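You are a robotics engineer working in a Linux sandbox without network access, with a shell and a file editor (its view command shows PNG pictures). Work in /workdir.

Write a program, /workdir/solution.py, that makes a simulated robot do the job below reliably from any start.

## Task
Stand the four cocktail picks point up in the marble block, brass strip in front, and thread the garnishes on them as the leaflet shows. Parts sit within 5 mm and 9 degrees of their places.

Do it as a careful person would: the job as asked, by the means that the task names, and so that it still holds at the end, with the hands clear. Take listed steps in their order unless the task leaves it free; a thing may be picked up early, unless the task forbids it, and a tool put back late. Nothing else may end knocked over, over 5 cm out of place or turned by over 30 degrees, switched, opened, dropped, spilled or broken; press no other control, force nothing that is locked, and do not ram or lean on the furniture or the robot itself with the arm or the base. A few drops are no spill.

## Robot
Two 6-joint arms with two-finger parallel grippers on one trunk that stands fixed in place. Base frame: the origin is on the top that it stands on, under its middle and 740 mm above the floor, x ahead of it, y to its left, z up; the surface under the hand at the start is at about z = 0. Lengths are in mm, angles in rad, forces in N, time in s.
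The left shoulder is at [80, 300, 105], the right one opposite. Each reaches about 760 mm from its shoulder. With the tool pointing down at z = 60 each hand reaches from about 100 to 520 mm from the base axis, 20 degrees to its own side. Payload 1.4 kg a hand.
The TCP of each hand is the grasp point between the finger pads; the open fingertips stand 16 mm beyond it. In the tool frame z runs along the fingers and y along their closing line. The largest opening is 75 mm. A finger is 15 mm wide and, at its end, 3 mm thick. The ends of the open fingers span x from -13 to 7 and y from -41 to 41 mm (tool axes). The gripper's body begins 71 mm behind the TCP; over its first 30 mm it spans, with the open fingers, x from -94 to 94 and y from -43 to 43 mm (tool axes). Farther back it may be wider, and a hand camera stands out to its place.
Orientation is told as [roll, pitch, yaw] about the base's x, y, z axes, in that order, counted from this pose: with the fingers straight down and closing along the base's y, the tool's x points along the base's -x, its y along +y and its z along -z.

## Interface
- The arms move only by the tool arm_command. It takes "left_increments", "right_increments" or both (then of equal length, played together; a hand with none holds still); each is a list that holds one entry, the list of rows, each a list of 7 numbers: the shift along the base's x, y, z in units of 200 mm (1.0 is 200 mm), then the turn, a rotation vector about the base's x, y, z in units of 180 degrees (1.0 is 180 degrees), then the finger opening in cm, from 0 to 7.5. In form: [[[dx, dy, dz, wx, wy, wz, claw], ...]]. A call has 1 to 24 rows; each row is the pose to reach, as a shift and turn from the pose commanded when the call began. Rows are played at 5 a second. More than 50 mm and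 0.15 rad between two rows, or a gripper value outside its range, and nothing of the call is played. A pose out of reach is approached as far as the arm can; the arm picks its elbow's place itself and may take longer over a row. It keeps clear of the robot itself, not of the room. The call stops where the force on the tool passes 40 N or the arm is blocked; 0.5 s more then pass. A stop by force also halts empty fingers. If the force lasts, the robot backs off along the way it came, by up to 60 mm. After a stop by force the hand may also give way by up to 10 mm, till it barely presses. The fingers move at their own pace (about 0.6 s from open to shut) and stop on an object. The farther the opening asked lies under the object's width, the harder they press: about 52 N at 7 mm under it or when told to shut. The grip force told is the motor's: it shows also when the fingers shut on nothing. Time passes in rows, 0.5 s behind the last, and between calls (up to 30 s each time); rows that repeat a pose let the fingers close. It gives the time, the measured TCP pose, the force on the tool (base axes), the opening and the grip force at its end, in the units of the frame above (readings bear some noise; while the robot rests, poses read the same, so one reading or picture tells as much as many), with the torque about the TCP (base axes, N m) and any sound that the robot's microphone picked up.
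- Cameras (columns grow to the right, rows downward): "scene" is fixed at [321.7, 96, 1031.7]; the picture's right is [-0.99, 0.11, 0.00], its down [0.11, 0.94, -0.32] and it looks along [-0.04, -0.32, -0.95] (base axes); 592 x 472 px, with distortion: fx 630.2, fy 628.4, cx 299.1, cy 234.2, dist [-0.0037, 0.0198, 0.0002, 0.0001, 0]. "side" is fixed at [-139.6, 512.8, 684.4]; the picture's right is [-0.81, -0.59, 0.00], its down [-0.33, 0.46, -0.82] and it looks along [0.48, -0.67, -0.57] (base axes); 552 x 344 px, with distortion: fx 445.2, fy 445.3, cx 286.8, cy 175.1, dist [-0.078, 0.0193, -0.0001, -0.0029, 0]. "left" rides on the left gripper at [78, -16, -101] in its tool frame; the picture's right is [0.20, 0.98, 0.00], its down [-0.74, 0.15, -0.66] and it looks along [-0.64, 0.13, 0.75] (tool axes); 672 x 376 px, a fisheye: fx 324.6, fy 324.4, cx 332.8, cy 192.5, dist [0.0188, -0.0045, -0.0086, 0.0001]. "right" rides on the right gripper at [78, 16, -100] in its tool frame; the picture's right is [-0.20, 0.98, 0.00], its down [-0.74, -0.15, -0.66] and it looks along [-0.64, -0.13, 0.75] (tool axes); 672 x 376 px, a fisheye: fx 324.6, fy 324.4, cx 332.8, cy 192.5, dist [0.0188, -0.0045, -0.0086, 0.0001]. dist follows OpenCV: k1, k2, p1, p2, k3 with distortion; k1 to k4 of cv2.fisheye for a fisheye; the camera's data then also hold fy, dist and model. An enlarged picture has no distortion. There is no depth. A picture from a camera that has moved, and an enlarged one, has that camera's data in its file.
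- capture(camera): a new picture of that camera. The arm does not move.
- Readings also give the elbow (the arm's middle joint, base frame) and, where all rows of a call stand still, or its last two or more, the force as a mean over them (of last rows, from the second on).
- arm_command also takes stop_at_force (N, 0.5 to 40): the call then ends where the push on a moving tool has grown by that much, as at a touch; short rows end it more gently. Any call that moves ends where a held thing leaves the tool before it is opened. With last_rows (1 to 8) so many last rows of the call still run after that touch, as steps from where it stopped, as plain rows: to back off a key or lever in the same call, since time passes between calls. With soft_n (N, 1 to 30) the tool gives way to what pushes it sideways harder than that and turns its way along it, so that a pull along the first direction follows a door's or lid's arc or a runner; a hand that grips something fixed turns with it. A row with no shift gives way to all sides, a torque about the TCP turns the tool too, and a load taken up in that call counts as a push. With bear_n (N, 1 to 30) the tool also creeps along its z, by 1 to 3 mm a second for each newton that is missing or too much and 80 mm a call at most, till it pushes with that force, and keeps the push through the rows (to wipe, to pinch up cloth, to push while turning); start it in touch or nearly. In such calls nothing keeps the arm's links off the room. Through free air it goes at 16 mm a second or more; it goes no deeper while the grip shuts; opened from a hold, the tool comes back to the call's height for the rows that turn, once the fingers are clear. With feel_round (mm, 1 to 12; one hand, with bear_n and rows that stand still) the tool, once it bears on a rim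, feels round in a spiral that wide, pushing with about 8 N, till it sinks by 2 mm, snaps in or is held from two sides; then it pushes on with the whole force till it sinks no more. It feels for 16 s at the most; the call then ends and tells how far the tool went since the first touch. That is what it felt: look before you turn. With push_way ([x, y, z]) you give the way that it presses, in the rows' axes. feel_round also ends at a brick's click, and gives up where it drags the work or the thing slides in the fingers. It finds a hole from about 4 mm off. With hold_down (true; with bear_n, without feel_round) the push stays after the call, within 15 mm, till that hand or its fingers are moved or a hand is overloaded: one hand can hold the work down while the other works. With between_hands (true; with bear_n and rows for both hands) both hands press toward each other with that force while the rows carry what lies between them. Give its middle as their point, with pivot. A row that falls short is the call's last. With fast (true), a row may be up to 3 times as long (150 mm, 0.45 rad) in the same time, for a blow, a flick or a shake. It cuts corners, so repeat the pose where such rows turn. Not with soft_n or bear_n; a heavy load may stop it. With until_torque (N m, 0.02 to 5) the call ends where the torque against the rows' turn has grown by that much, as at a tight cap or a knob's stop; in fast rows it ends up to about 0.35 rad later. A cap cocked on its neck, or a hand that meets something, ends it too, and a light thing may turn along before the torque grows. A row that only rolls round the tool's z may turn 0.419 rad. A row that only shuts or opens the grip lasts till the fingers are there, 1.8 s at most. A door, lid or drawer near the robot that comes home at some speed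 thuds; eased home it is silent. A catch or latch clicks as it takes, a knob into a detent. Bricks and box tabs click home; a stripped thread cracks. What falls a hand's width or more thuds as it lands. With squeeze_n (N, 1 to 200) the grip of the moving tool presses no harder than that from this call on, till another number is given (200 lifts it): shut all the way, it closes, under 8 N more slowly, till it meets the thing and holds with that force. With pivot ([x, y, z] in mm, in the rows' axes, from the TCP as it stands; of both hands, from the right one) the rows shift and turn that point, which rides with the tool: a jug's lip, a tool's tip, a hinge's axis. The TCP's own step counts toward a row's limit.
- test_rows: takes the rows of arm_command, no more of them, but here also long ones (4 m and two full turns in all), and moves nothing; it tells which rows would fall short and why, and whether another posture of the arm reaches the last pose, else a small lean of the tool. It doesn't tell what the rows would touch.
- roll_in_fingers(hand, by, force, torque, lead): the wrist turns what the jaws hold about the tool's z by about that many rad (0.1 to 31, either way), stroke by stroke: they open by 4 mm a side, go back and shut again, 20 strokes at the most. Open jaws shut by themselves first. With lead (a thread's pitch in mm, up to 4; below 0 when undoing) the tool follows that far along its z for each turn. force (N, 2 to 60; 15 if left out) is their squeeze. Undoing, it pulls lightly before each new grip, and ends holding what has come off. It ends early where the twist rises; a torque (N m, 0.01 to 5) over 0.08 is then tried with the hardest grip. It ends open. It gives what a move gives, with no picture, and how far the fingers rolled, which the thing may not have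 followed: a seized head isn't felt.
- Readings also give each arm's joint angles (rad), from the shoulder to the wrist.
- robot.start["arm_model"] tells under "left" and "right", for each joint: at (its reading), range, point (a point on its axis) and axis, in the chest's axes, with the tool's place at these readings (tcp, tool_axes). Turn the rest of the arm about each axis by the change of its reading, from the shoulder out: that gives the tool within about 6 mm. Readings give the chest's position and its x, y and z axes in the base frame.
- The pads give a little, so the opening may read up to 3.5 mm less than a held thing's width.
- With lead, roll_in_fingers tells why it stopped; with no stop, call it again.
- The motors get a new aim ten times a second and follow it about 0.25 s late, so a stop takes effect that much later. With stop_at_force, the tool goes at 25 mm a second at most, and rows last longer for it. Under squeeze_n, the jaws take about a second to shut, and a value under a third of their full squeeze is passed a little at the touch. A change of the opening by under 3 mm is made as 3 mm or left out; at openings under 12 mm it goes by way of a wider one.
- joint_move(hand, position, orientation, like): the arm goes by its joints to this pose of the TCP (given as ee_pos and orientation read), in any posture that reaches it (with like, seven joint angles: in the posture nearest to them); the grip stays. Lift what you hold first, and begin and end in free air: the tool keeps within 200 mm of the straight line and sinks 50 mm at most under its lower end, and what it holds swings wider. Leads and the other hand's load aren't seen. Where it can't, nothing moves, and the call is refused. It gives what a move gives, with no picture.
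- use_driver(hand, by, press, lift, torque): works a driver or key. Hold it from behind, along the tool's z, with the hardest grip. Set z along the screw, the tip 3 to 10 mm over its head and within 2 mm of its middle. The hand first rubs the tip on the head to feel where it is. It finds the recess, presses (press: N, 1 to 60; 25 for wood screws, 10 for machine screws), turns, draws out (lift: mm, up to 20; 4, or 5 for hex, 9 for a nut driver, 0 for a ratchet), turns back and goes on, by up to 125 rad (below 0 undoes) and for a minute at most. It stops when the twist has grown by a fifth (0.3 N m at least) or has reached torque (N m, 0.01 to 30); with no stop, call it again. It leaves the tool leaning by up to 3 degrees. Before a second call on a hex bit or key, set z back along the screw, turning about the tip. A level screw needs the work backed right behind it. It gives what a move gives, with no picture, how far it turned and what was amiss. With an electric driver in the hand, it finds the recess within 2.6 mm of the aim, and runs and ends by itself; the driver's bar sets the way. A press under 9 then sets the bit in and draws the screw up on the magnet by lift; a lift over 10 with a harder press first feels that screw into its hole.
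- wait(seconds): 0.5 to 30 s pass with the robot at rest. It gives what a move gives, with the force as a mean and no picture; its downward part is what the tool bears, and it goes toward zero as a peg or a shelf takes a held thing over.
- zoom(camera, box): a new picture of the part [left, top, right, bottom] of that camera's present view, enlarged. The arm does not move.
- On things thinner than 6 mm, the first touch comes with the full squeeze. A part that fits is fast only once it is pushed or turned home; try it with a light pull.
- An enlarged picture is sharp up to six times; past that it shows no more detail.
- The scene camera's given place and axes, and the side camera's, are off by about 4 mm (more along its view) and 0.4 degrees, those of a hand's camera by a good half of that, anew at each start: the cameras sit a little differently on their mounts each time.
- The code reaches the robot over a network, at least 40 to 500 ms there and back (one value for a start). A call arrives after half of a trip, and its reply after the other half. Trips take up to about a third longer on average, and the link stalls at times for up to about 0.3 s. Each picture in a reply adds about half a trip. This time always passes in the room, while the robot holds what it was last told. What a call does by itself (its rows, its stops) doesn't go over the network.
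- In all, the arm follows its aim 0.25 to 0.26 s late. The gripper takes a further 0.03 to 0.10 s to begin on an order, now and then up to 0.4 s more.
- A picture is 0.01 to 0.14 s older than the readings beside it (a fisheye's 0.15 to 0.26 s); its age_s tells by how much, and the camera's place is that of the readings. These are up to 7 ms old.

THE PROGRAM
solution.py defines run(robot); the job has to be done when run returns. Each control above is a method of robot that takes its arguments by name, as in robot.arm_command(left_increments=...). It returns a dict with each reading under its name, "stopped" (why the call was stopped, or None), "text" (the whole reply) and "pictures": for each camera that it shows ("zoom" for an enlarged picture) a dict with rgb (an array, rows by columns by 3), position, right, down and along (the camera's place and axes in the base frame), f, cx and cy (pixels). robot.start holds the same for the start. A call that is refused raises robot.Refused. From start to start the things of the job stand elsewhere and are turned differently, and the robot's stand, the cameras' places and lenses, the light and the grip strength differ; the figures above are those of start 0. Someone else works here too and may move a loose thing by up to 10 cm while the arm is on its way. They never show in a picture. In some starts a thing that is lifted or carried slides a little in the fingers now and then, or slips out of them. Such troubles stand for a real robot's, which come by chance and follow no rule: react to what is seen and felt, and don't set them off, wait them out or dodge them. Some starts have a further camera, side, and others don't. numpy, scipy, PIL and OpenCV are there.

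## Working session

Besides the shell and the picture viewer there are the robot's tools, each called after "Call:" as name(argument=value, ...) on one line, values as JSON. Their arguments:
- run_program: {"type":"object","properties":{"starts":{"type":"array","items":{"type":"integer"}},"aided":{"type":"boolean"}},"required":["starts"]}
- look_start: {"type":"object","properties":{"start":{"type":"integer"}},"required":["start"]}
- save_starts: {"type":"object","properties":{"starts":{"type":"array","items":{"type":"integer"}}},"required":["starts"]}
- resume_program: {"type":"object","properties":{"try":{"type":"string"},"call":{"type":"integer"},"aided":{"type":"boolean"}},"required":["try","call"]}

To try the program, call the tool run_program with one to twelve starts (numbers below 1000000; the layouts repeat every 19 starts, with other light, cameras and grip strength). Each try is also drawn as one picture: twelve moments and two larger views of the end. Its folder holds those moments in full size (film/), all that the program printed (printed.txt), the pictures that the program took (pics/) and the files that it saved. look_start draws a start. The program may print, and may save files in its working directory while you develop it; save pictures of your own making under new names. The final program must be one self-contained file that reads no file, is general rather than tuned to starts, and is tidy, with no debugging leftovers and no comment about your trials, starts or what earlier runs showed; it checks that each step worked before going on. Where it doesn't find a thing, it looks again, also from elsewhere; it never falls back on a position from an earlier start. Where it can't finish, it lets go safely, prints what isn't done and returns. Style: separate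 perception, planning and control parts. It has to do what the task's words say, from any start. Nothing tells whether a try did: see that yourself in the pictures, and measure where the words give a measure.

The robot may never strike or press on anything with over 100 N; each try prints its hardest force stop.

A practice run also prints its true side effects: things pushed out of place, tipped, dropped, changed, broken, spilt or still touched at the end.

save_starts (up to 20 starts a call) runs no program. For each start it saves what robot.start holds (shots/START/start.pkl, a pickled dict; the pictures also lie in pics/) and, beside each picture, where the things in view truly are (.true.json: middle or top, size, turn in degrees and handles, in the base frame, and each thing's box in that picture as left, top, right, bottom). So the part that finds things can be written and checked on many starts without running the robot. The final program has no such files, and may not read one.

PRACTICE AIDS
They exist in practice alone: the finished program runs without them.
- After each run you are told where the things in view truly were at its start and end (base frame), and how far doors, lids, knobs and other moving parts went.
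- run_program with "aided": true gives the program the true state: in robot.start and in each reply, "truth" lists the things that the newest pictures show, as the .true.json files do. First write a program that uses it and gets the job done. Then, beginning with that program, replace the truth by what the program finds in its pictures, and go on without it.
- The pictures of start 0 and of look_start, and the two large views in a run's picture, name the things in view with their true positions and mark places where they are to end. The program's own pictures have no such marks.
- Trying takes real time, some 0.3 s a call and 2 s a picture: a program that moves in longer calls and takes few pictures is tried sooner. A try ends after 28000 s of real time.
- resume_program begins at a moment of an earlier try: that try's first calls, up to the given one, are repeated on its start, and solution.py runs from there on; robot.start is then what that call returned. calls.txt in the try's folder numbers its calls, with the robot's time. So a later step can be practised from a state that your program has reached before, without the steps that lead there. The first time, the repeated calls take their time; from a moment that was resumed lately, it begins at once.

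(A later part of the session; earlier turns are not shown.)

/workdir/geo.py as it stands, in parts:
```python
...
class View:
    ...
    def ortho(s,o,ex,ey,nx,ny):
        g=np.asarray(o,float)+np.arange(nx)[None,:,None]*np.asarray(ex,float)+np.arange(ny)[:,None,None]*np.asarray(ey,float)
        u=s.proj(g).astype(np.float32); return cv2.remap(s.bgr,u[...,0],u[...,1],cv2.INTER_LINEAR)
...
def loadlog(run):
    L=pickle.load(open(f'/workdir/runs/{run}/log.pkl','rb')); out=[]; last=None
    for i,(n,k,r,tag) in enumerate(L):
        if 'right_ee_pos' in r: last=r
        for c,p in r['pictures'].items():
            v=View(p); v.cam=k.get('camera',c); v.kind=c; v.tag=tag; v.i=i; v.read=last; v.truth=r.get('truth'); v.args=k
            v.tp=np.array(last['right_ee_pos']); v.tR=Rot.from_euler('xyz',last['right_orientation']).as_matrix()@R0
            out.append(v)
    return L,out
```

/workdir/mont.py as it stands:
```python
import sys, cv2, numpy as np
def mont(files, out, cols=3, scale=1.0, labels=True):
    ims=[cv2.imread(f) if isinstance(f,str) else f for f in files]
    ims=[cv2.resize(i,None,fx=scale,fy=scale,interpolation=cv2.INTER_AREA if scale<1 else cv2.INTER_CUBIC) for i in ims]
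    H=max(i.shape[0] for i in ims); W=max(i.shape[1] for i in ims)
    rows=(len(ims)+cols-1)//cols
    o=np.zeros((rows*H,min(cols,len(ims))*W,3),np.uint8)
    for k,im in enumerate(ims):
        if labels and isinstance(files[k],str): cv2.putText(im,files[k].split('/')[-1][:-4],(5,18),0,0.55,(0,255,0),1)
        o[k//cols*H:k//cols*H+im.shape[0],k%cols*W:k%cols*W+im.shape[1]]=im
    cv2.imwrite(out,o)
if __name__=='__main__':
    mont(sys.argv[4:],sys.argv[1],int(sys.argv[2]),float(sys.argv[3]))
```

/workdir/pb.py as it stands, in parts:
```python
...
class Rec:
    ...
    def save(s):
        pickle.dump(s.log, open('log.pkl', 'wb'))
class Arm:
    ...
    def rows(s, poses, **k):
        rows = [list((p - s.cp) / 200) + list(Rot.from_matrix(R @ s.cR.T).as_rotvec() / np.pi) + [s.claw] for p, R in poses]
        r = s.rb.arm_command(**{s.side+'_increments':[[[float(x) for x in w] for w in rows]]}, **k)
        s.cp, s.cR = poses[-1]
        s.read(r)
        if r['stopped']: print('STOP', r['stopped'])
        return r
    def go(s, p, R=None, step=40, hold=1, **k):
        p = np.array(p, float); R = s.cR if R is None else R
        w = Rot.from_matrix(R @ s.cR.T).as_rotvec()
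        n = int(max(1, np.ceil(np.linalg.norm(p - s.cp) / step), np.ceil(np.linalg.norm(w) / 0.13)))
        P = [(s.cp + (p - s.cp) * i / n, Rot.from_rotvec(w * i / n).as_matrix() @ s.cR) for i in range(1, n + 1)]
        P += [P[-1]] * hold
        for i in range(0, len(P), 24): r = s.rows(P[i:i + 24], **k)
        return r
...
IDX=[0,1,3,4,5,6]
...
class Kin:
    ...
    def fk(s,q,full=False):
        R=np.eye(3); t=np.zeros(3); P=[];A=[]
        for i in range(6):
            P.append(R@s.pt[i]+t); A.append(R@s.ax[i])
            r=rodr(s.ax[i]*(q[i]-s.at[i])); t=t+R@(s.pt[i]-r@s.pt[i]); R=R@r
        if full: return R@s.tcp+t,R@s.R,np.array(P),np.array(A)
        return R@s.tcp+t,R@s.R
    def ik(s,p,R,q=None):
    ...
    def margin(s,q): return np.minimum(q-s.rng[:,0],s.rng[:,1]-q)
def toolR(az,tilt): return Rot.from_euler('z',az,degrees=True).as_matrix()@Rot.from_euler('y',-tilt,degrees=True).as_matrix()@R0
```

View /workdir/v/a.png

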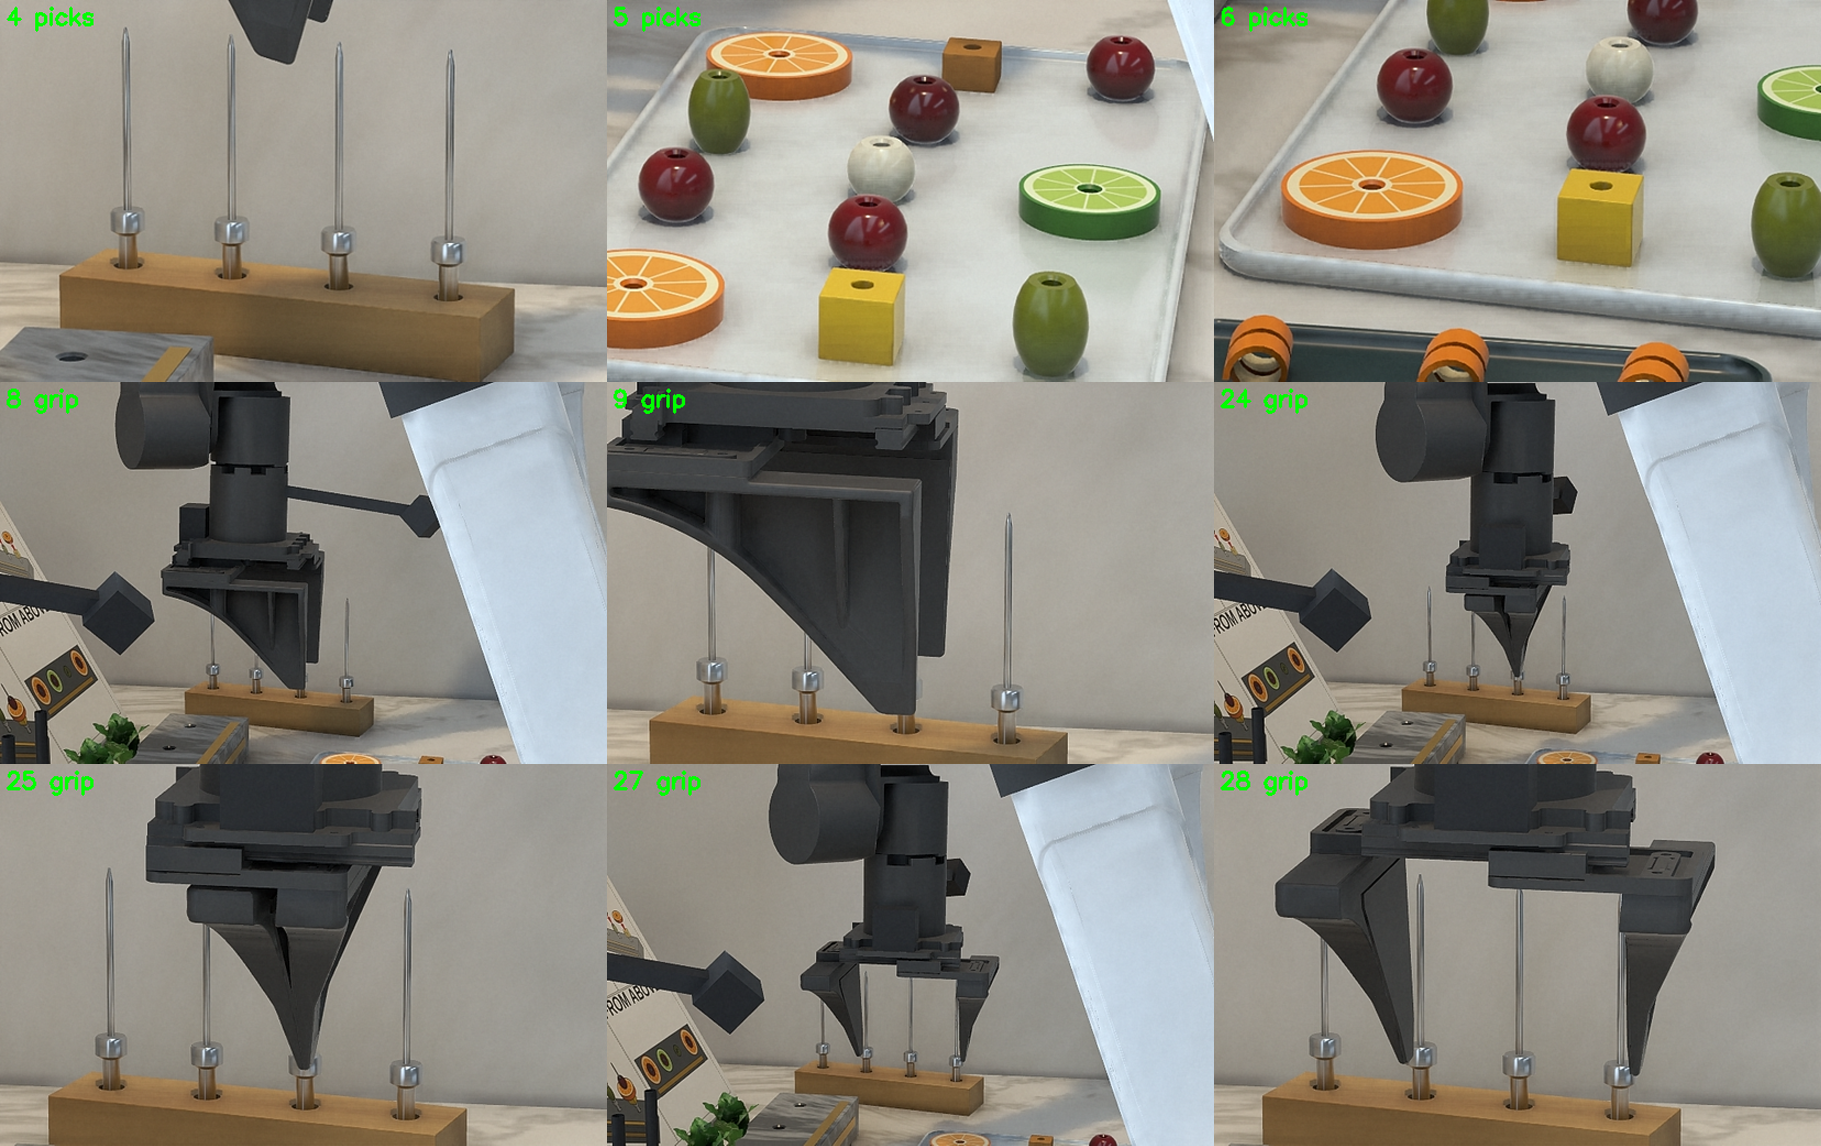

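View /workdir/v/b.png

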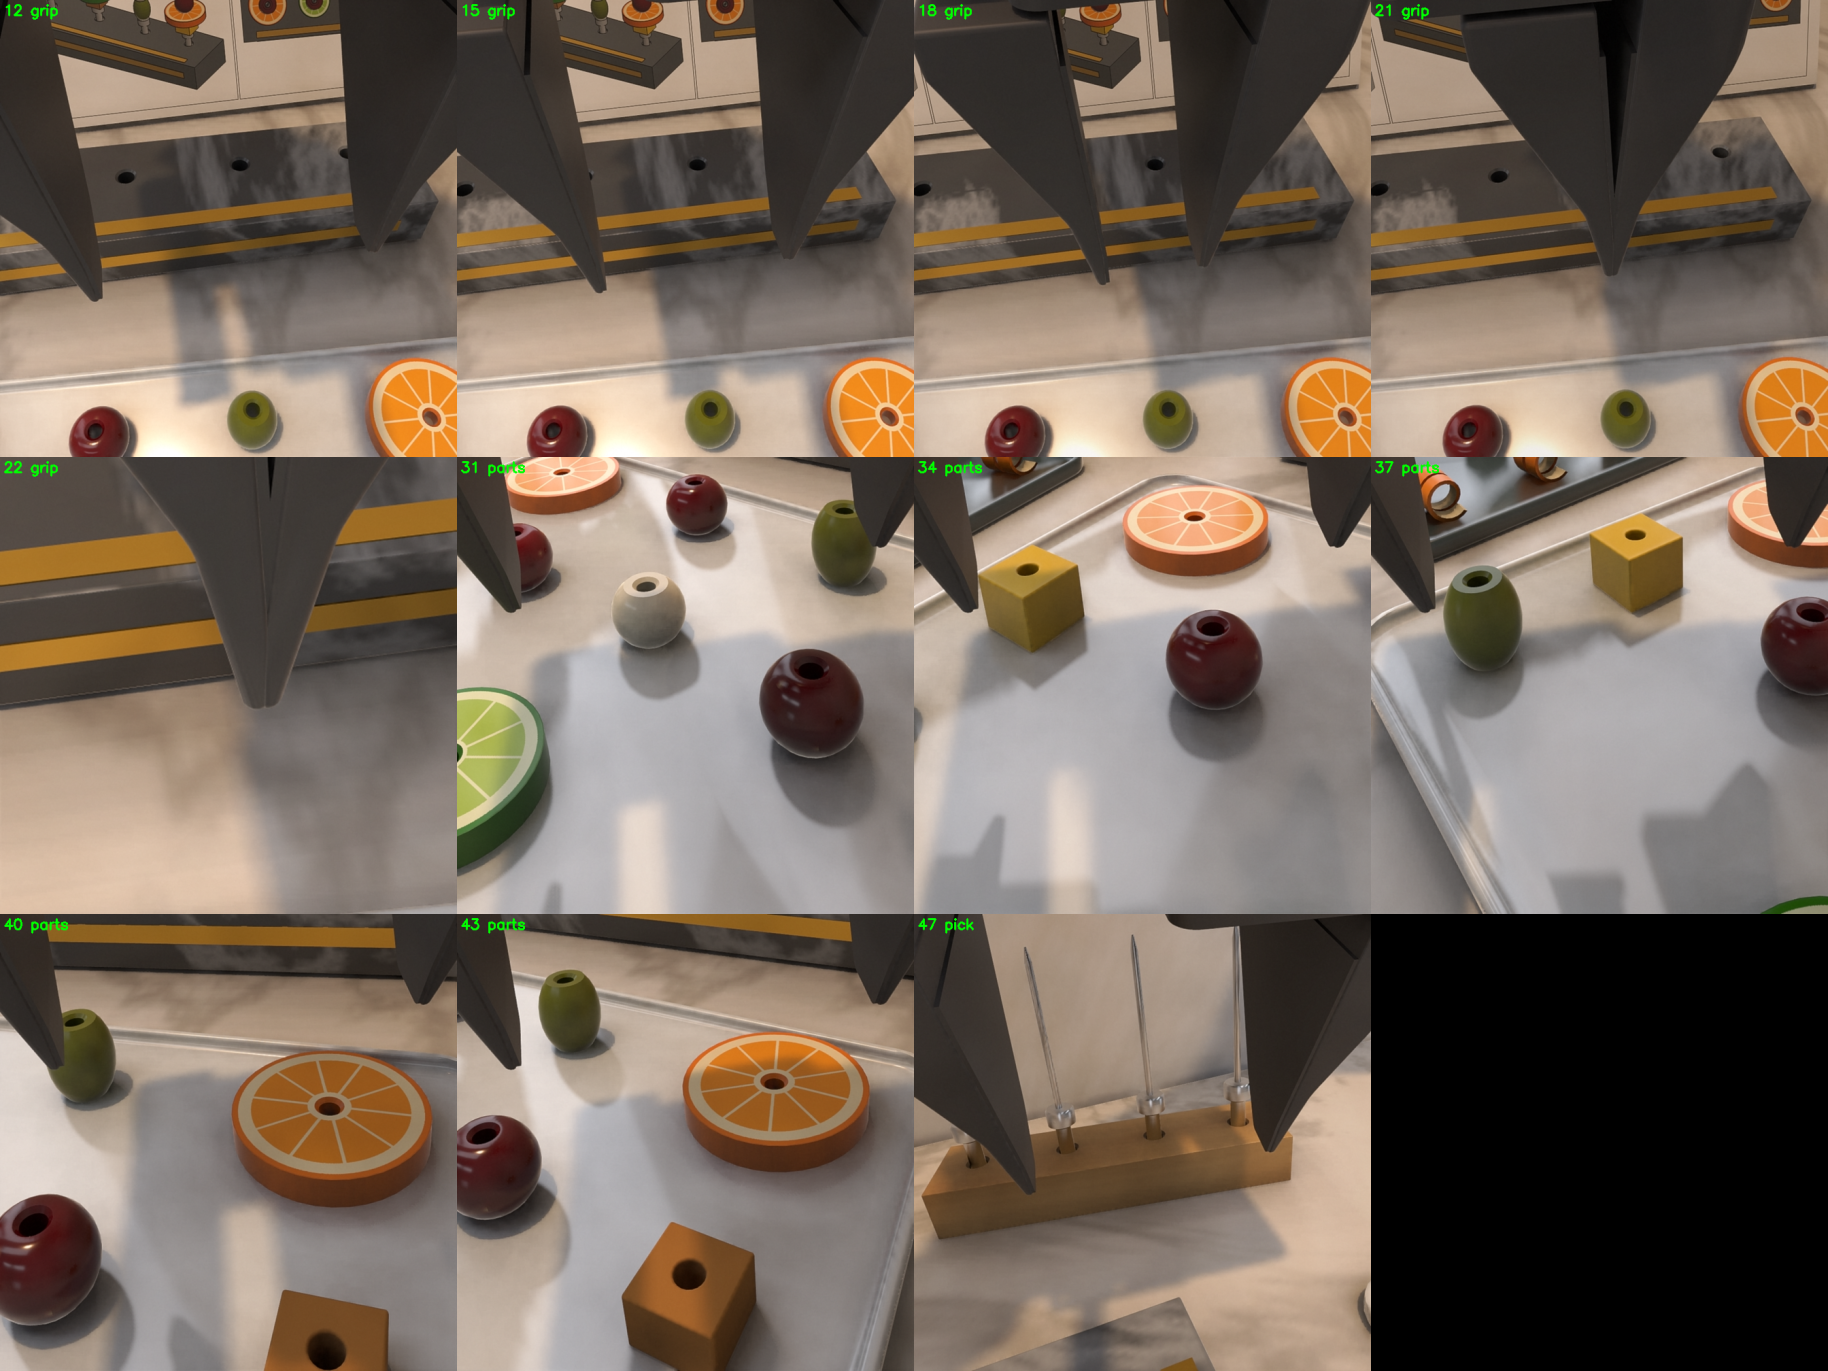

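```bash
cd /workdir && cat pb.py > solution.py; cat >> solution.py <<'EOF'
def run(robot):
    rb = Rec(robot); a = Arm(rb); K=Kin(robot.start); D=[]; rng=np.random.default_rng(1)
    T={t['name']:np.array(t['centre']) for t in robot.start['truth']}
    c=T['pearl onion']; b=T['marble pick block']
    try:
        a.go(a.cp+[0,0,20]); a.go([397,-295,185], toolR(0,22))
        P0=np.array([b[0],b[1]+31,150.]); Rr=toolR(15,33)
        a.go(P0,Rr); q0,_=K.ik(a.cp,a.cR)
        def rd(): return K.ik(a.p,a.R,q0)[0]
        def play(qs,tag,qt):
            qb=rd(); a.rows([K.fk(q) for q in qs]); D.append((tag,qt,qs[-1],qb,rd()))
        db=np.array([6,9,6,4,6,6])*1e-3
        for rep in range(12):
            for mode in ('plain','hyst','dith1','dith2','slow'):
                qt,_=K.ik(P0+rng.uniform(-4,4,3),Rr,q0)
                if mode=='plain':
                    qc=qt.copy()
                    for i in range(4):
                        play([qc],f'plain{i}',qt); qc=qc+(qt-rd())*0.8
                if mode=='hyst':
                    for i in range(4):
                        e=qt-rd(); qc=qt+db*np.clip(e/0.002,-1,1); play([qc],f'hyst{i}',qt)
                if mode=='slow':
                    e=qt-rd(); qc=qt+db*np.clip(e/0.002,-1,1); qp=K.ik(a.cp,a.cR,q0)[0]
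                    play([qp+(qc-qp)*k/8 for k in range(1,9)],'slow',qt)
                if mode=='dith1':
                    qc=qt.copy()
                    for i in range(2):
                        play([qc+db*3*(1-k/12)*(-1)**k for k in range(13)],f'dithA{i}',qt); qc=qc+(qt-rd())
                if mode=='dith2':
                    qc=qt.copy()
                    for i in range(2):
                        play([qc+db*(2-0.15*(k//2))*(-1)**(k//2) for k in range(20)]+[qc],f'dithB{i}',qt); qc=qc+(qt-rd())
                if rep<4: rb.capture(camera='right')
        n=0
        while n<36:
            if n%3==0: p=np.array([b[0]-20,b[1],150])+rng.uniform(-1,1,3)*[20,90,10]; t=rng.uniform(20,35); az=rng.uniform(-20,35)
            else: p=np.array([c[0],c[1],110])+rng.uniform(-1,1,3)*[60,100,50]; t=rng.uniform(0,35); az=rng.uniform(0,65)
            q,e=K.ik(p,toolR(az,t))
            if e>0.1 or K.margin(q).min()<0.08: continue
            r=a.go(p,toolR(az,t),hold=1); n+=1
            if 'out of reach' in r['text']: print('OOR')
            rb.capture(camera='right')
    finally:
        rb.save(); pickle.dump(D,open('ctl.pkl','wb'))
EOF
```

```text
(no output)
```

Call:
run_program(starts=[0,6,14], aided=true)

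```text
start 0: the program ran to its end; ended at 461 s after 251 calls; force stops 0; side effects: none; picture: runs/007_start0/film.png
truly, at the start (base frame, mm): marble pick block middle [470.0, -148.0, 17.0], turned -91.0 degrees; steel cocktail pick middle [200.0, -327.0, 64.0], turned -113.0 degrees; red cherry middle [286.0, -181.0, 14.0], turned -88.0 degrees; orange wheel middle [344.0, -227.0, 8.0], turned -88.0 degrees; red cherry middle [282.0, -71.0, 14.0], turned -88.0 degrees; steel cocktail pick middle [241.0, -345.0, 64.0], turned -113.0 degrees; candied ginger middle [279.0, -238.0, 11.0], turned -88.0 degrees; lime wheel middle [226.0, -128.0, 8.0], turned -88.0 degrees; red cherry middle [229.0, -240.0, 14.0], turned -88.0 degrees; steel cocktail pick middle [283.0, -363.0, 64.0], turned -113.0 degrees; green olive middle [222.0, -16.0, 16.0], turned -88.0 degrees; pearl onion middle [289.0, -126.0, 13.0], turned -88.0 degrees; green olive middle [347.0, -154.0, 16.0], turned -88.0 degrees; steel cocktail pick middle [324.0, -380.0, 64.0], turned -113.0 degrees; pineapple cube middle [272.0, -14.0, 13.0], turned -88.0 degrees; orange wheel middle [337.0, -21.0, 8.0], turned -88.0 degrees
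truly, at the end (base frame, mm): marble pick block middle [470.0, -148.0, 17.0], turned -91.0 degrees; steel cocktail pick middle [200.0, -327.0, 64.0], turned -113.0 degrees; red cherry middle [286.0, -181.0, 14.0], turned -88.0 degrees; orange wheel middle [344.0, -227.0, 8.0], turned -88.0 degrees; red cherry middle [282.0, -71.0, 14.0], turned -88.0 degrees; steel cocktail pick middle [241.0, -345.0, 64.0], turned -113.0 degrees; candied ginger middle [279.0, -238.0, 11.0], turned -88.0 degrees; lime wheel middle [226.0, -128.0, 8.0], turned -88.0 degrees; red cherry middle [229.0, -240.0, 14.0], turned -88.0 degrees; steel cocktail pick middle [283.0, -363.0, 64.0], turned -113.0 degrees; green olive middle [222.0, -16.0, 16.0], turned -88.0 degrees; pearl onion middle [289.0, -126.0, 13.0], turned -88.0 degrees; green olive middle [347.0, -154.0, 16.0], turned -88.0 degrees; steel cocktail pick middle [324.0, -380.0, 64.0], turned -113.0 degrees; pineapple cube middle [272.0, -14.0, 13.0], turned -88.0 degrees; orange wheel middle [337.0, -21.0, 8.0], turned -88.0 degrees
OOR

start 6: the program ran to its end; ended at 376 s after 251 calls; force stops 0; side effects: none; picture: runs/007_start6/film.png
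truly, at the start (base frame, mm): marble pick block middle [406.0, -72.0, 17.0], turned -97.0 degrees; steel cocktail pick middle [238.0, -346.0, 64.0], turned -87.0 degrees; red cherry middle [231.0, -126.0, 14.0], turned -93.0 degrees; orange wheel middle [285.0, -177.0, 8.0], turned -93.0 degrees; red cherry middle [238.0, -16.0, 14.0], turned -93.0 degrees; steel cocktail pick middle [283.0, -344.0, 64.0], turned -87.0 degrees; candied ginger middle [220.0, -182.0, 11.0], turned -93.0 degrees; lime wheel middle [177.0, -67.0, 8.0], turned -93.0 degrees; red cherry middle [170.0, -179.0, 14.0], turned -93.0 degrees; steel cocktail pick middle [328.0, -341.0, 64.0], turned -87.0 degrees; green olive middle [183.0, 45.0, 16.0], turned -93.0 degrees; pearl onion middle [240.0, -71.0, 13.0], turned -93.0 degrees; green olive middle [295.0, -104.0, 16.0], turned -93.0 degrees; steel cocktail pick middle [373.0, -339.0, 64.0], turned -87.0 degrees; pineapple cube middle [233.0, 42.0, 13.0], turned -93.0 degrees; orange wheel middle [298.0, 29.0, 8.0], turned -93.0 degrees
truly, at the end (base frame, mm): marble pick block middle [406.0, -72.0, 17.0], turned -97.0 degrees; steel cocktail pick middle [238.0, -346.0, 64.0], turned -87.0 degrees; red cherry middle [231.0, -126.0, 14.0], turned -93.0 degrees; orange wheel middle [285.0, -177.0, 8.0], turned -93.0 degrees; red cherry middle [238.0, -16.0, 14.0], turned -93.0 degrees; steel cocktail pick middle [283.0, -344.0, 64.0], turned -87.0 degrees; candied ginger middle [220.0, -182.0, 11.0], turned -93.0 degrees; lime wheel middle [177.0, -67.0, 8.0], turned -93.0 degrees; red cherry middle [170.0, -179.0, 14.0], turned -93.0 degrees; steel cocktail pick middle [328.0, -341.0, 64.0], turned -87.0 degrees; green olive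 middle [183.0, 45.0, 16.0], turned -93.0 degrees; pearl onion middle [240.0, -71.0, 13.0], turned -93.0 degrees; green olive middle [295.0, -104.0, 16.0], turned -93.0 degrees; steel cocktail pick middle [373.0, -339.0, 64.0], turned -87.0 degrees; pineapple cube middle [233.0, 42.0, 13.0], turned -93.0 degrees; orange wheel middle [298.0, 29.0, 8.0], turned -93.0 degrees
STOP stopped in row 7 (right hand): the arm was blocked (forearm on something outside); the commanded pose is now the measured one
STOP stopped in row 8 (right hand): the arm was blocked (forearm on something outside); the commanded pose is now the measured one
OOR
OOR

start 14: the program ran to its end; ended at 411 s after 251 calls; force stops 0; side effects: none; picture: runs/007_start14/film.png
truly, at the start (base frame, mm): marble pick block middle [467.0, -102.0, 17.0], turned -91.0 degrees; steel cocktail pick middle [318.0, -425.0, 64.0], turned -74.0 degrees; red cherry middle [310.0, -184.0, 14.0], turned -85.0 degrees; orange wheel middle [371.0, -227.0, 8.0], turned -85.0 degrees; red cherry middle [301.0, -75.0, 14.0], turned -85.0 degrees; steel cocktail pick middle [362.0, -412.0, 64.0], turned -74.0 degrees; candied ginger middle [307.0, -242.0, 11.0], turned -85.0 degrees; lime wheel middle [248.0, -134.0, 8.0], turned -85.0 degrees; red cherry middle [257.0, -246.0, 14.0], turned -85.0 degrees; steel cocktail pick middle [405.0, -400.0, 64.0], turned -74.0 degrees; green olive middle [238.0, -23.0, 16.0], turned -85.0 degrees; pearl onion middle [310.0, -129.0, 13.0], turned -85.0 degrees; green olive middle [370.0, -154.0, 16.0], turned -85.0 degrees; steel cocktail pick middle [448.0, -387.0, 64.0], turned -74.0 degrees; pineapple cube middle [288.0, -18.0, 13.0], turned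 -85.0 degrees; orange wheel middle [354.0, -22.0, 8.0], turned -85.0 degrees
truly, at the end (base frame, mm): marble pick block middle [467.0, -102.0, 17.0], turned -91.0 degrees; steel cocktail pick middle [318.0, -425.0, 64.0], turned -74.0 degrees; red cherry middle [310.0, -184.0, 14.0], turned -85.0 degrees; orange wheel middle [371.0, -227.0, 8.0], turned -85.0 degrees; red cherry middle [301.0, -75.0, 14.0], turned -85.0 degrees; steel cocktail pick middle [362.0, -412.0, 64.0], turned -74.0 degrees; candied ginger middle [307.0, -242.0, 11.0], turned -85.0 degrees; lime wheel middle [248.0, -134.0, 8.0], turned -85.0 degrees; red cherry middle [257.0, -246.0, 14.0], turned -85.0 degrees; steel cocktail pick middle [405.0, -400.0, 64.0], turned -74.0 degrees; green olive middle [238.0, -23.0, 16.0], turned -85.0 degrees; pearl onion middle [310.0, -129.0, 13.0], turned -85.0 degrees; green olive middle [370.0, -154.0, 16.0], turned -85.0 degrees; steel cocktail pick middle [448.0, -387.0, 64.0], turned -74.0 degrees; pineapple cube middle [288.0, -18.0, 13.0], turned -85.0 degrees; orange wheel middle [354.0, -22.0, 8.0], turned -85.0 degrees
```

```bash
cd /workdir && cat > t3.py <<'EOF'
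from geo import *
for run in ('007_start0','007_start6','007_start14'):
    L=pickle.load(open(f'runs/{run}/log.pkl','rb')); K=Kin(L[0][2]); D=pickle.load(open(f'runs/{run}/ctl.pkl','rb'))
    print(run,'real',sum(l[2].get('real',0) for l in L),np.mean([l[2]['real'] for l in L if l[0]=='capture']))
    for l in L:
        if l[2].get('stopped'):
            q=np.array(l[2]['right_joint angles'])[IDX]; p,R,P,A=K.fk(q,True); print(l[2]['clock'],q,p,P[2],P[3],l[2]['right_force'])
    for tag in sorted(set(d[0] for d in D)):
        E=np.array([K.fk(d[4])[0]-K.fk(d[1])[0] for d in D if d[0]==tag]); Q=np.array([d[4]-d[1] for d in D if d[0]==tag])*1000
        print(f'{tag:8s} rms',np.sqrt((E**2).mean(0)),'mean',E.mean(0),' q mean',Q.mean(0).round(1),'sd',Q.std(0).round(1))
EOF
python3 t3.py
```

```text
007_start0 real 313.0034580230713 0.9710032088415963
dithA0   rms [0.62 0.44 1.79] mean [-0.48 -0.18 -1.6 ]  q mean [-0.1  1.   3.6 -0.8 -0.4  0.4] sd [1.  2.1 2.4 1.9 1.7 1.4]
dithA1   rms [0.68 0.59 1.25] mean [-0.06  0.17 -0.32]  q mean [ 0.2  0.9 -0.3  0.3 -0.6 -0.1] sd [1.7 2.9 3.2 2.6 2.4 1.6]
dithB0   rms [0.71 0.68 1.62] mean [ 0.03 -0.2  -1.47]  q mean [-0.5  1.5  2.9 -2.1  0.3  1.6] sd [1.5 1.7 3.  3.  1.8 1.5]
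dithB1   rms [0.9  0.82 1.18] mean [ 0.05  0.31 -0.43]  q mean [ 0.7  1.1  0.1 -0.6  0.4 -0.3] sd [1.8 1.6 4.1 4.5 2.5 2. ]
hyst0    rms [0.65 0.87 2.3 ] mean [-0.13 -0.42 -1.5 ]  q mean [-0.6  0.6  4.4 -2.6  0.8  1.5] sd [1.5 5.8 4.4 3.4 2.6 3.1]
hyst1    rms [0.95 0.76 1.78] mean [-0.2  -0.08 -1.28]  q mean [-0.1  0.6  3.6 -2.2 -0.6 -0.8] sd [2.7 3.9 4.1 2.7 3.  2.1]
hyst2    rms [0.5  1.01 1.35] mean [-0.07 -0.31 -0.88]  q mean [-0.6  0.8  1.8 -0.6  0.2  1.1] sd [2.2 3.2 4.3 3.  1.9 2. ]
hyst3    rms [0.84 0.96 1.11] mean [ 0.04 -0.03 -0.8 ]  q mean [-0.  -0.   3.1 -2.9  0.5  1.2] sd [2.6 2.8 3.1 2.  1.6 1.7]
plain0   rms [1.82 1.5  3.37] mean [-0.15  0.28 -2.24]  q mean [ 0.4  3.7  2.2 -1.1 -0.4  1.9] sd [3.6 8.9 9.6 5.5 2.7 3.4]
plain1   rms [0.82 0.71 2.31] mean [ 0.2   0.23 -0.11]  q mean [ 0.1  1.3 -1.4  0.3 -0.5  0. ] sd [1.6 4.8 3.  2.3 2.5 1.9]
plain2   rms [0.64 0.57 1.72] mean [0.23 0.08 0.18]  q mean [ 0.   0.4 -1.  -0.1  0.2  0. ] sd [1.6 3.6 3.  2.2 1.9 2. ]
plain3   rms [0.9  0.66 1.22] mean [ 0.22 -0.06  0.08]  q mean [-0.   0.4 -0.7 -0.1  0.8 -0. ] sd [1.6 3.6 3.9 3.7 2.7 1.8]
slow     rms [1.28 0.78 2.  ] mean [-0.29 -0.16 -1.25]  q mean [-0.3  0.   4.3 -2.4 -0.6  0.7] sd [1.8 5.3 7.3 5.  2.  2.2]
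007_start6 real 271.5916442871094 0.8651072978973389
339.8 [ 0.97 -0.5   2.07  1.16  1.8   0.52] [ 187.16 -146.51  159.32] [  -0.01 -386.96  337.15] [ 139.32 -185.02  395.93] [-0.3, -0.3, -0.1]
350.1 [ 0.77 -0.55  2.47  0.66  1.61  0.07] [ 223.75 -147.19   77.07] [ -25.22 -382.6   329.61] [ 154.95 -207.95  303.46] [0.3, 0.2, 0.0]
dithA0   rms [0.67 0.68 1.32] mean [-0.4  -0.29 -1.1 ]  q mean [ 0.5  0.5  2.7 -0.3  0.8 -0.9] sd [1.2 1.9 2.7 2.2 2.2 2.5]
dithA1   rms [0.92 1.   1.12] mean [-0.26 -0.27 -0.4 ]  q mean [ 0.   0.2  0.8  0.8  0.2 -0.6] sd [1.7 3.4 4.7 4.6 2.2 3.4]
dithB0   rms [0.61 0.74 1.16] mean [-0.01 -0.5  -0.49]  q mean [-0.5 -0.8  2.9 -1.5  0.8 -0.9] sd [1.2 1.8 3.  1.9 1.7 1.9]
dithB1   rms [0.94 0.77 1.65] mean [-0.19  0.14 -0.68]  q mean [0.6 1.4 0.3 0.3 0.4 0.7] sd [1.7 3.  5.6 3.7 2.6 2.1]
hyst0    rms [1.   0.89 1.66] mean [-0.48 -0.26 -0.86]  q mean [ 0.7  0.   2.6 -0.1  0.9 -0.6] sd [1.9 4.7 4.7 4.  1.7 3.3]
hyst1    rms [0.88 0.95 1.54] mean [-0.26 -0.5  -1.29]  q mean [-0.9  1.3  2.   0.6 -1.   0.3] sd [2.7 2.7 4.2 3.2 2.5 2.6]
hyst2    rms [0.57 0.91 1.36] mean [-0.36  0.03 -0.93]  q mean [ 1.1  0.4  2.6 -1.1  1.4  0.5] sd [2.  1.9 3.2 2.6 2.  1.9]
hyst3    rms [0.75 0.72 0.97] mean [ 0.04 -0.23 -0.65]  q mean [-0.7  0.5  1.6 -0.8 -0.5  0.8] sd [2.3 2.2 2.5 2.4 2.2 2. ]
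plain0   rms [1.5  1.67 2.32] mean [-0.07  0.23 -1.61]  q mean [ 0.5  4.4 -1.   1.4 -0.2 -0.8] sd [4.  7.7 7.6 6.1 5.5 4.9]
plain1   rms [0.6  0.58 1.43] mean [ 0.06  0.18 -0.55]  q mean [ 0.4  1.8 -0.6  0.2  0.5  0.5] sd [1.8 3.9 3.9 3.9 3.1 2.2]
plain2   rms [0.46 0.58 1.23] mean [ 0.01 -0.11 -0.55]  q mean [ 0.3  0.3  1.7 -1.3  1.4  0.3] sd [1.2 3.6 5.  2.9 2.2 1.6]
plain3   rms [0.39 0.61 1.05] mean [-0.15 -0.17 -0.23]  q mean [ 0.  -0.4  1.2 -0.2  0.4  0.4] sd [1.3 2.5 4.9 3.4 2.7 1.7]
slow     rms [1.26 1.34 1.15] mean [-0.74 -0.21 -1.09]  q mean [ 0.9 -0.   3.2  0.2  0.4 -0.6] sd [2.6 5.  6.9 4.6 2.6 2.6]
007_start14 real 287.89776611328125 0.9415395046983447
dithA0   rms [0.99 0.78 2.3 ] mean [-0.78  0.36 -2.04]  q mean [ 1.5  1.7  3.9 -0.8  0.5  1.7] sd [1.6 3.5 3.6 2.1 2.1 1.4]
dithA1   rms [0.68 0.95 2.3 ] mean [ 0.03 -0.26  0.52]  q mean [-0.9 -1.  -0.4  0.6 -1.2 -0.7] sd [2.  5.1 7.  4.9 2.9 2. ]
dithB0   rms [0.9  0.76 2.65] mean [-0.58  0.5  -1.82]  q mean [ 1.3  1.4  4.  -1.9 -0.2  2.5] sd [1.2 3.4 5.5 3.9 1.2 1.5]
dithB1   rms [0.74 0.77 2.56] mean [ 0.06 -0.29 -0.03]  q mean [-0.6  0.3 -0.5  0.8 -0.1 -0.5] sd [1.  4.2 6.6 5.6 1.2 1.7]
hyst0    rms [1.23 0.79 2.91] mean [-0.83 -0.2  -1.64]  q mean [ 0.3 -2.3  9.1 -4.7 -0.1  1.8] sd [1.4 6.2 4.7 3.9 2.5 2.1]
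hyst1    rms [0.43 0.87 2.49] mean [-0.24 -0.17 -1.52]  q mean [-0.1  1.1  3.5 -1.5  0.1  0.5] sd [2.3 4.  4.5 3.8 2.  1.8]
hyst2    rms [0.47 0.62 1.94] mean [-0.24  0.19 -1.07]  q mean [ 0.5  0.8  2.4 -1.4 -0.2  0.7] sd [1.5 3.2 3.4 3.6 2.  1.4]
hyst3    rms [0.48 0.89 1.48] mean [-0.14  0.   -0.7 ]  q mean [-0.   0.9  0.9 -0.  -0.4  0.4] sd [2.1 2.7 4.7 4.  1.9 1.5]
plain0   rms [1.63 1.45 3.26] mean [-0.53  0.15 -1.59]  q mean [ 0.3  2.9  0.4  2.  -1.4  1. ] sd [ 3.3 10.5  7.8  7.   3.4  4.4]
plain1   rms [0.69 0.57 1.67] mean [-0.13  0.18 -0.66]  q mean [ 0.4 -0.3  3.1 -2.5  0.2  1.5] sd [1.5 4.7 4.9 4.3 2.3 2.9]
plain2   rms [0.64 0.42 1.32] mean [-0.33  0.04 -0.68]  q mean [ 0.4 -0.6  3.2 -1.7  0.2  0.8] sd [1.  2.1 3.4 3.8 2.3 1.8]
plain3   rms [0.76 0.43 1.47] mean [-0.29 -0.21 -0.7 ]  q mean [ 0.   0.5  1.3  0.5  0.2 -0. ] sd [0.9 1.9 4.8 3.9 2.  1.7]
slow     rms [1.41 1.05 1.56] mean [-0.95 -0.01 -1.02]  q mean [ 0.6 -0.7  3.8  0.3 -1.1  0.8] sd [2.1 6.4 7.8 5.9 1.9 1.9]
```

```bash
cd /workdir && cat > t4.py <<'EOF'
from geo import *
from mont import mont
ims=[]
for s in range(19):
    d=pickle.load(open(f'shots/{s}/start.pkl','rb')); v=View(d['pictures']['scene'])
    o=v.ortho([680,260,0],[0,-2.5,0],[-2.5,0,0],380,330)
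    for y in (-400,-500,-600,0): cv2.line(o,(int((260-y)/2.5),0),(int((260-y)/2.5),330),(0,255,0),1)
    for x in (0,500): cv2.line(o,(0,int((680-x)/2.5)),(380,int((680-x)/2.5)),(0,255,255),1)
    cv2.putText(o,str(s),(5,25),0,0.9,(0,0,255),2); ims.append(o)
mont(ims,'v/a.png',5)
EOF
python3 t4.py; for s in 0 6; do python3 ba.py 007_start$s | grep '^ba' | cut -c1-80 & done; wait; python3 ba.py 007_start14 | grep '^ba' | cut -c1-80
```

```text
ba 1491 11034 median 0.2271486564996294 ctrl 0 [ 58 190 185 197 192 205 187 206 
ba 1787 15083 median 0.203266406806986 ctrl 0 [ 80 300 301 309 305 322 311 308 2
ba 1792 15150 median 0.20376007040754193 ctrl 0.3527174788774424 [ 80 300 301 30
ba 1792 15151 median 0.20345913560972692 ctrl 0.349059436035439 [ 80 300 301 309
ba 1680 12086 median 0.2880822110596619 ctrl 0 [ 49 238 242 226 249 253 232 243 
ba 1894 15152 median 0.2483465165785032 ctrl 0 [ 59 312 309 312 334 345 306 335 
ba 1899 15213 median 0.24892561586910866 ctrl 0.3975420569106909 [ 59 312 309 31
ba 1899 15213 median 0.24880032465704566 ctrl 0.39557642388259406 [ 59 312 309 3
ba 1643 12930 median 0.2321017017474662 ctrl 0 [ 80 246 225 206 253 241 214 226 
ba 1933 17033 median 0.20186823896402414 ctrl 0 [ 97 357 323 297 361 351 327 354
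ba 1938 17096 median 0.20173669495242147 ctrl 0.32907653620686417 [ 98 357 323 2
ba 1938 17096 median 0.20177123147858628 ctrl 0.32956347700695543 [ 98 357 323 2
```

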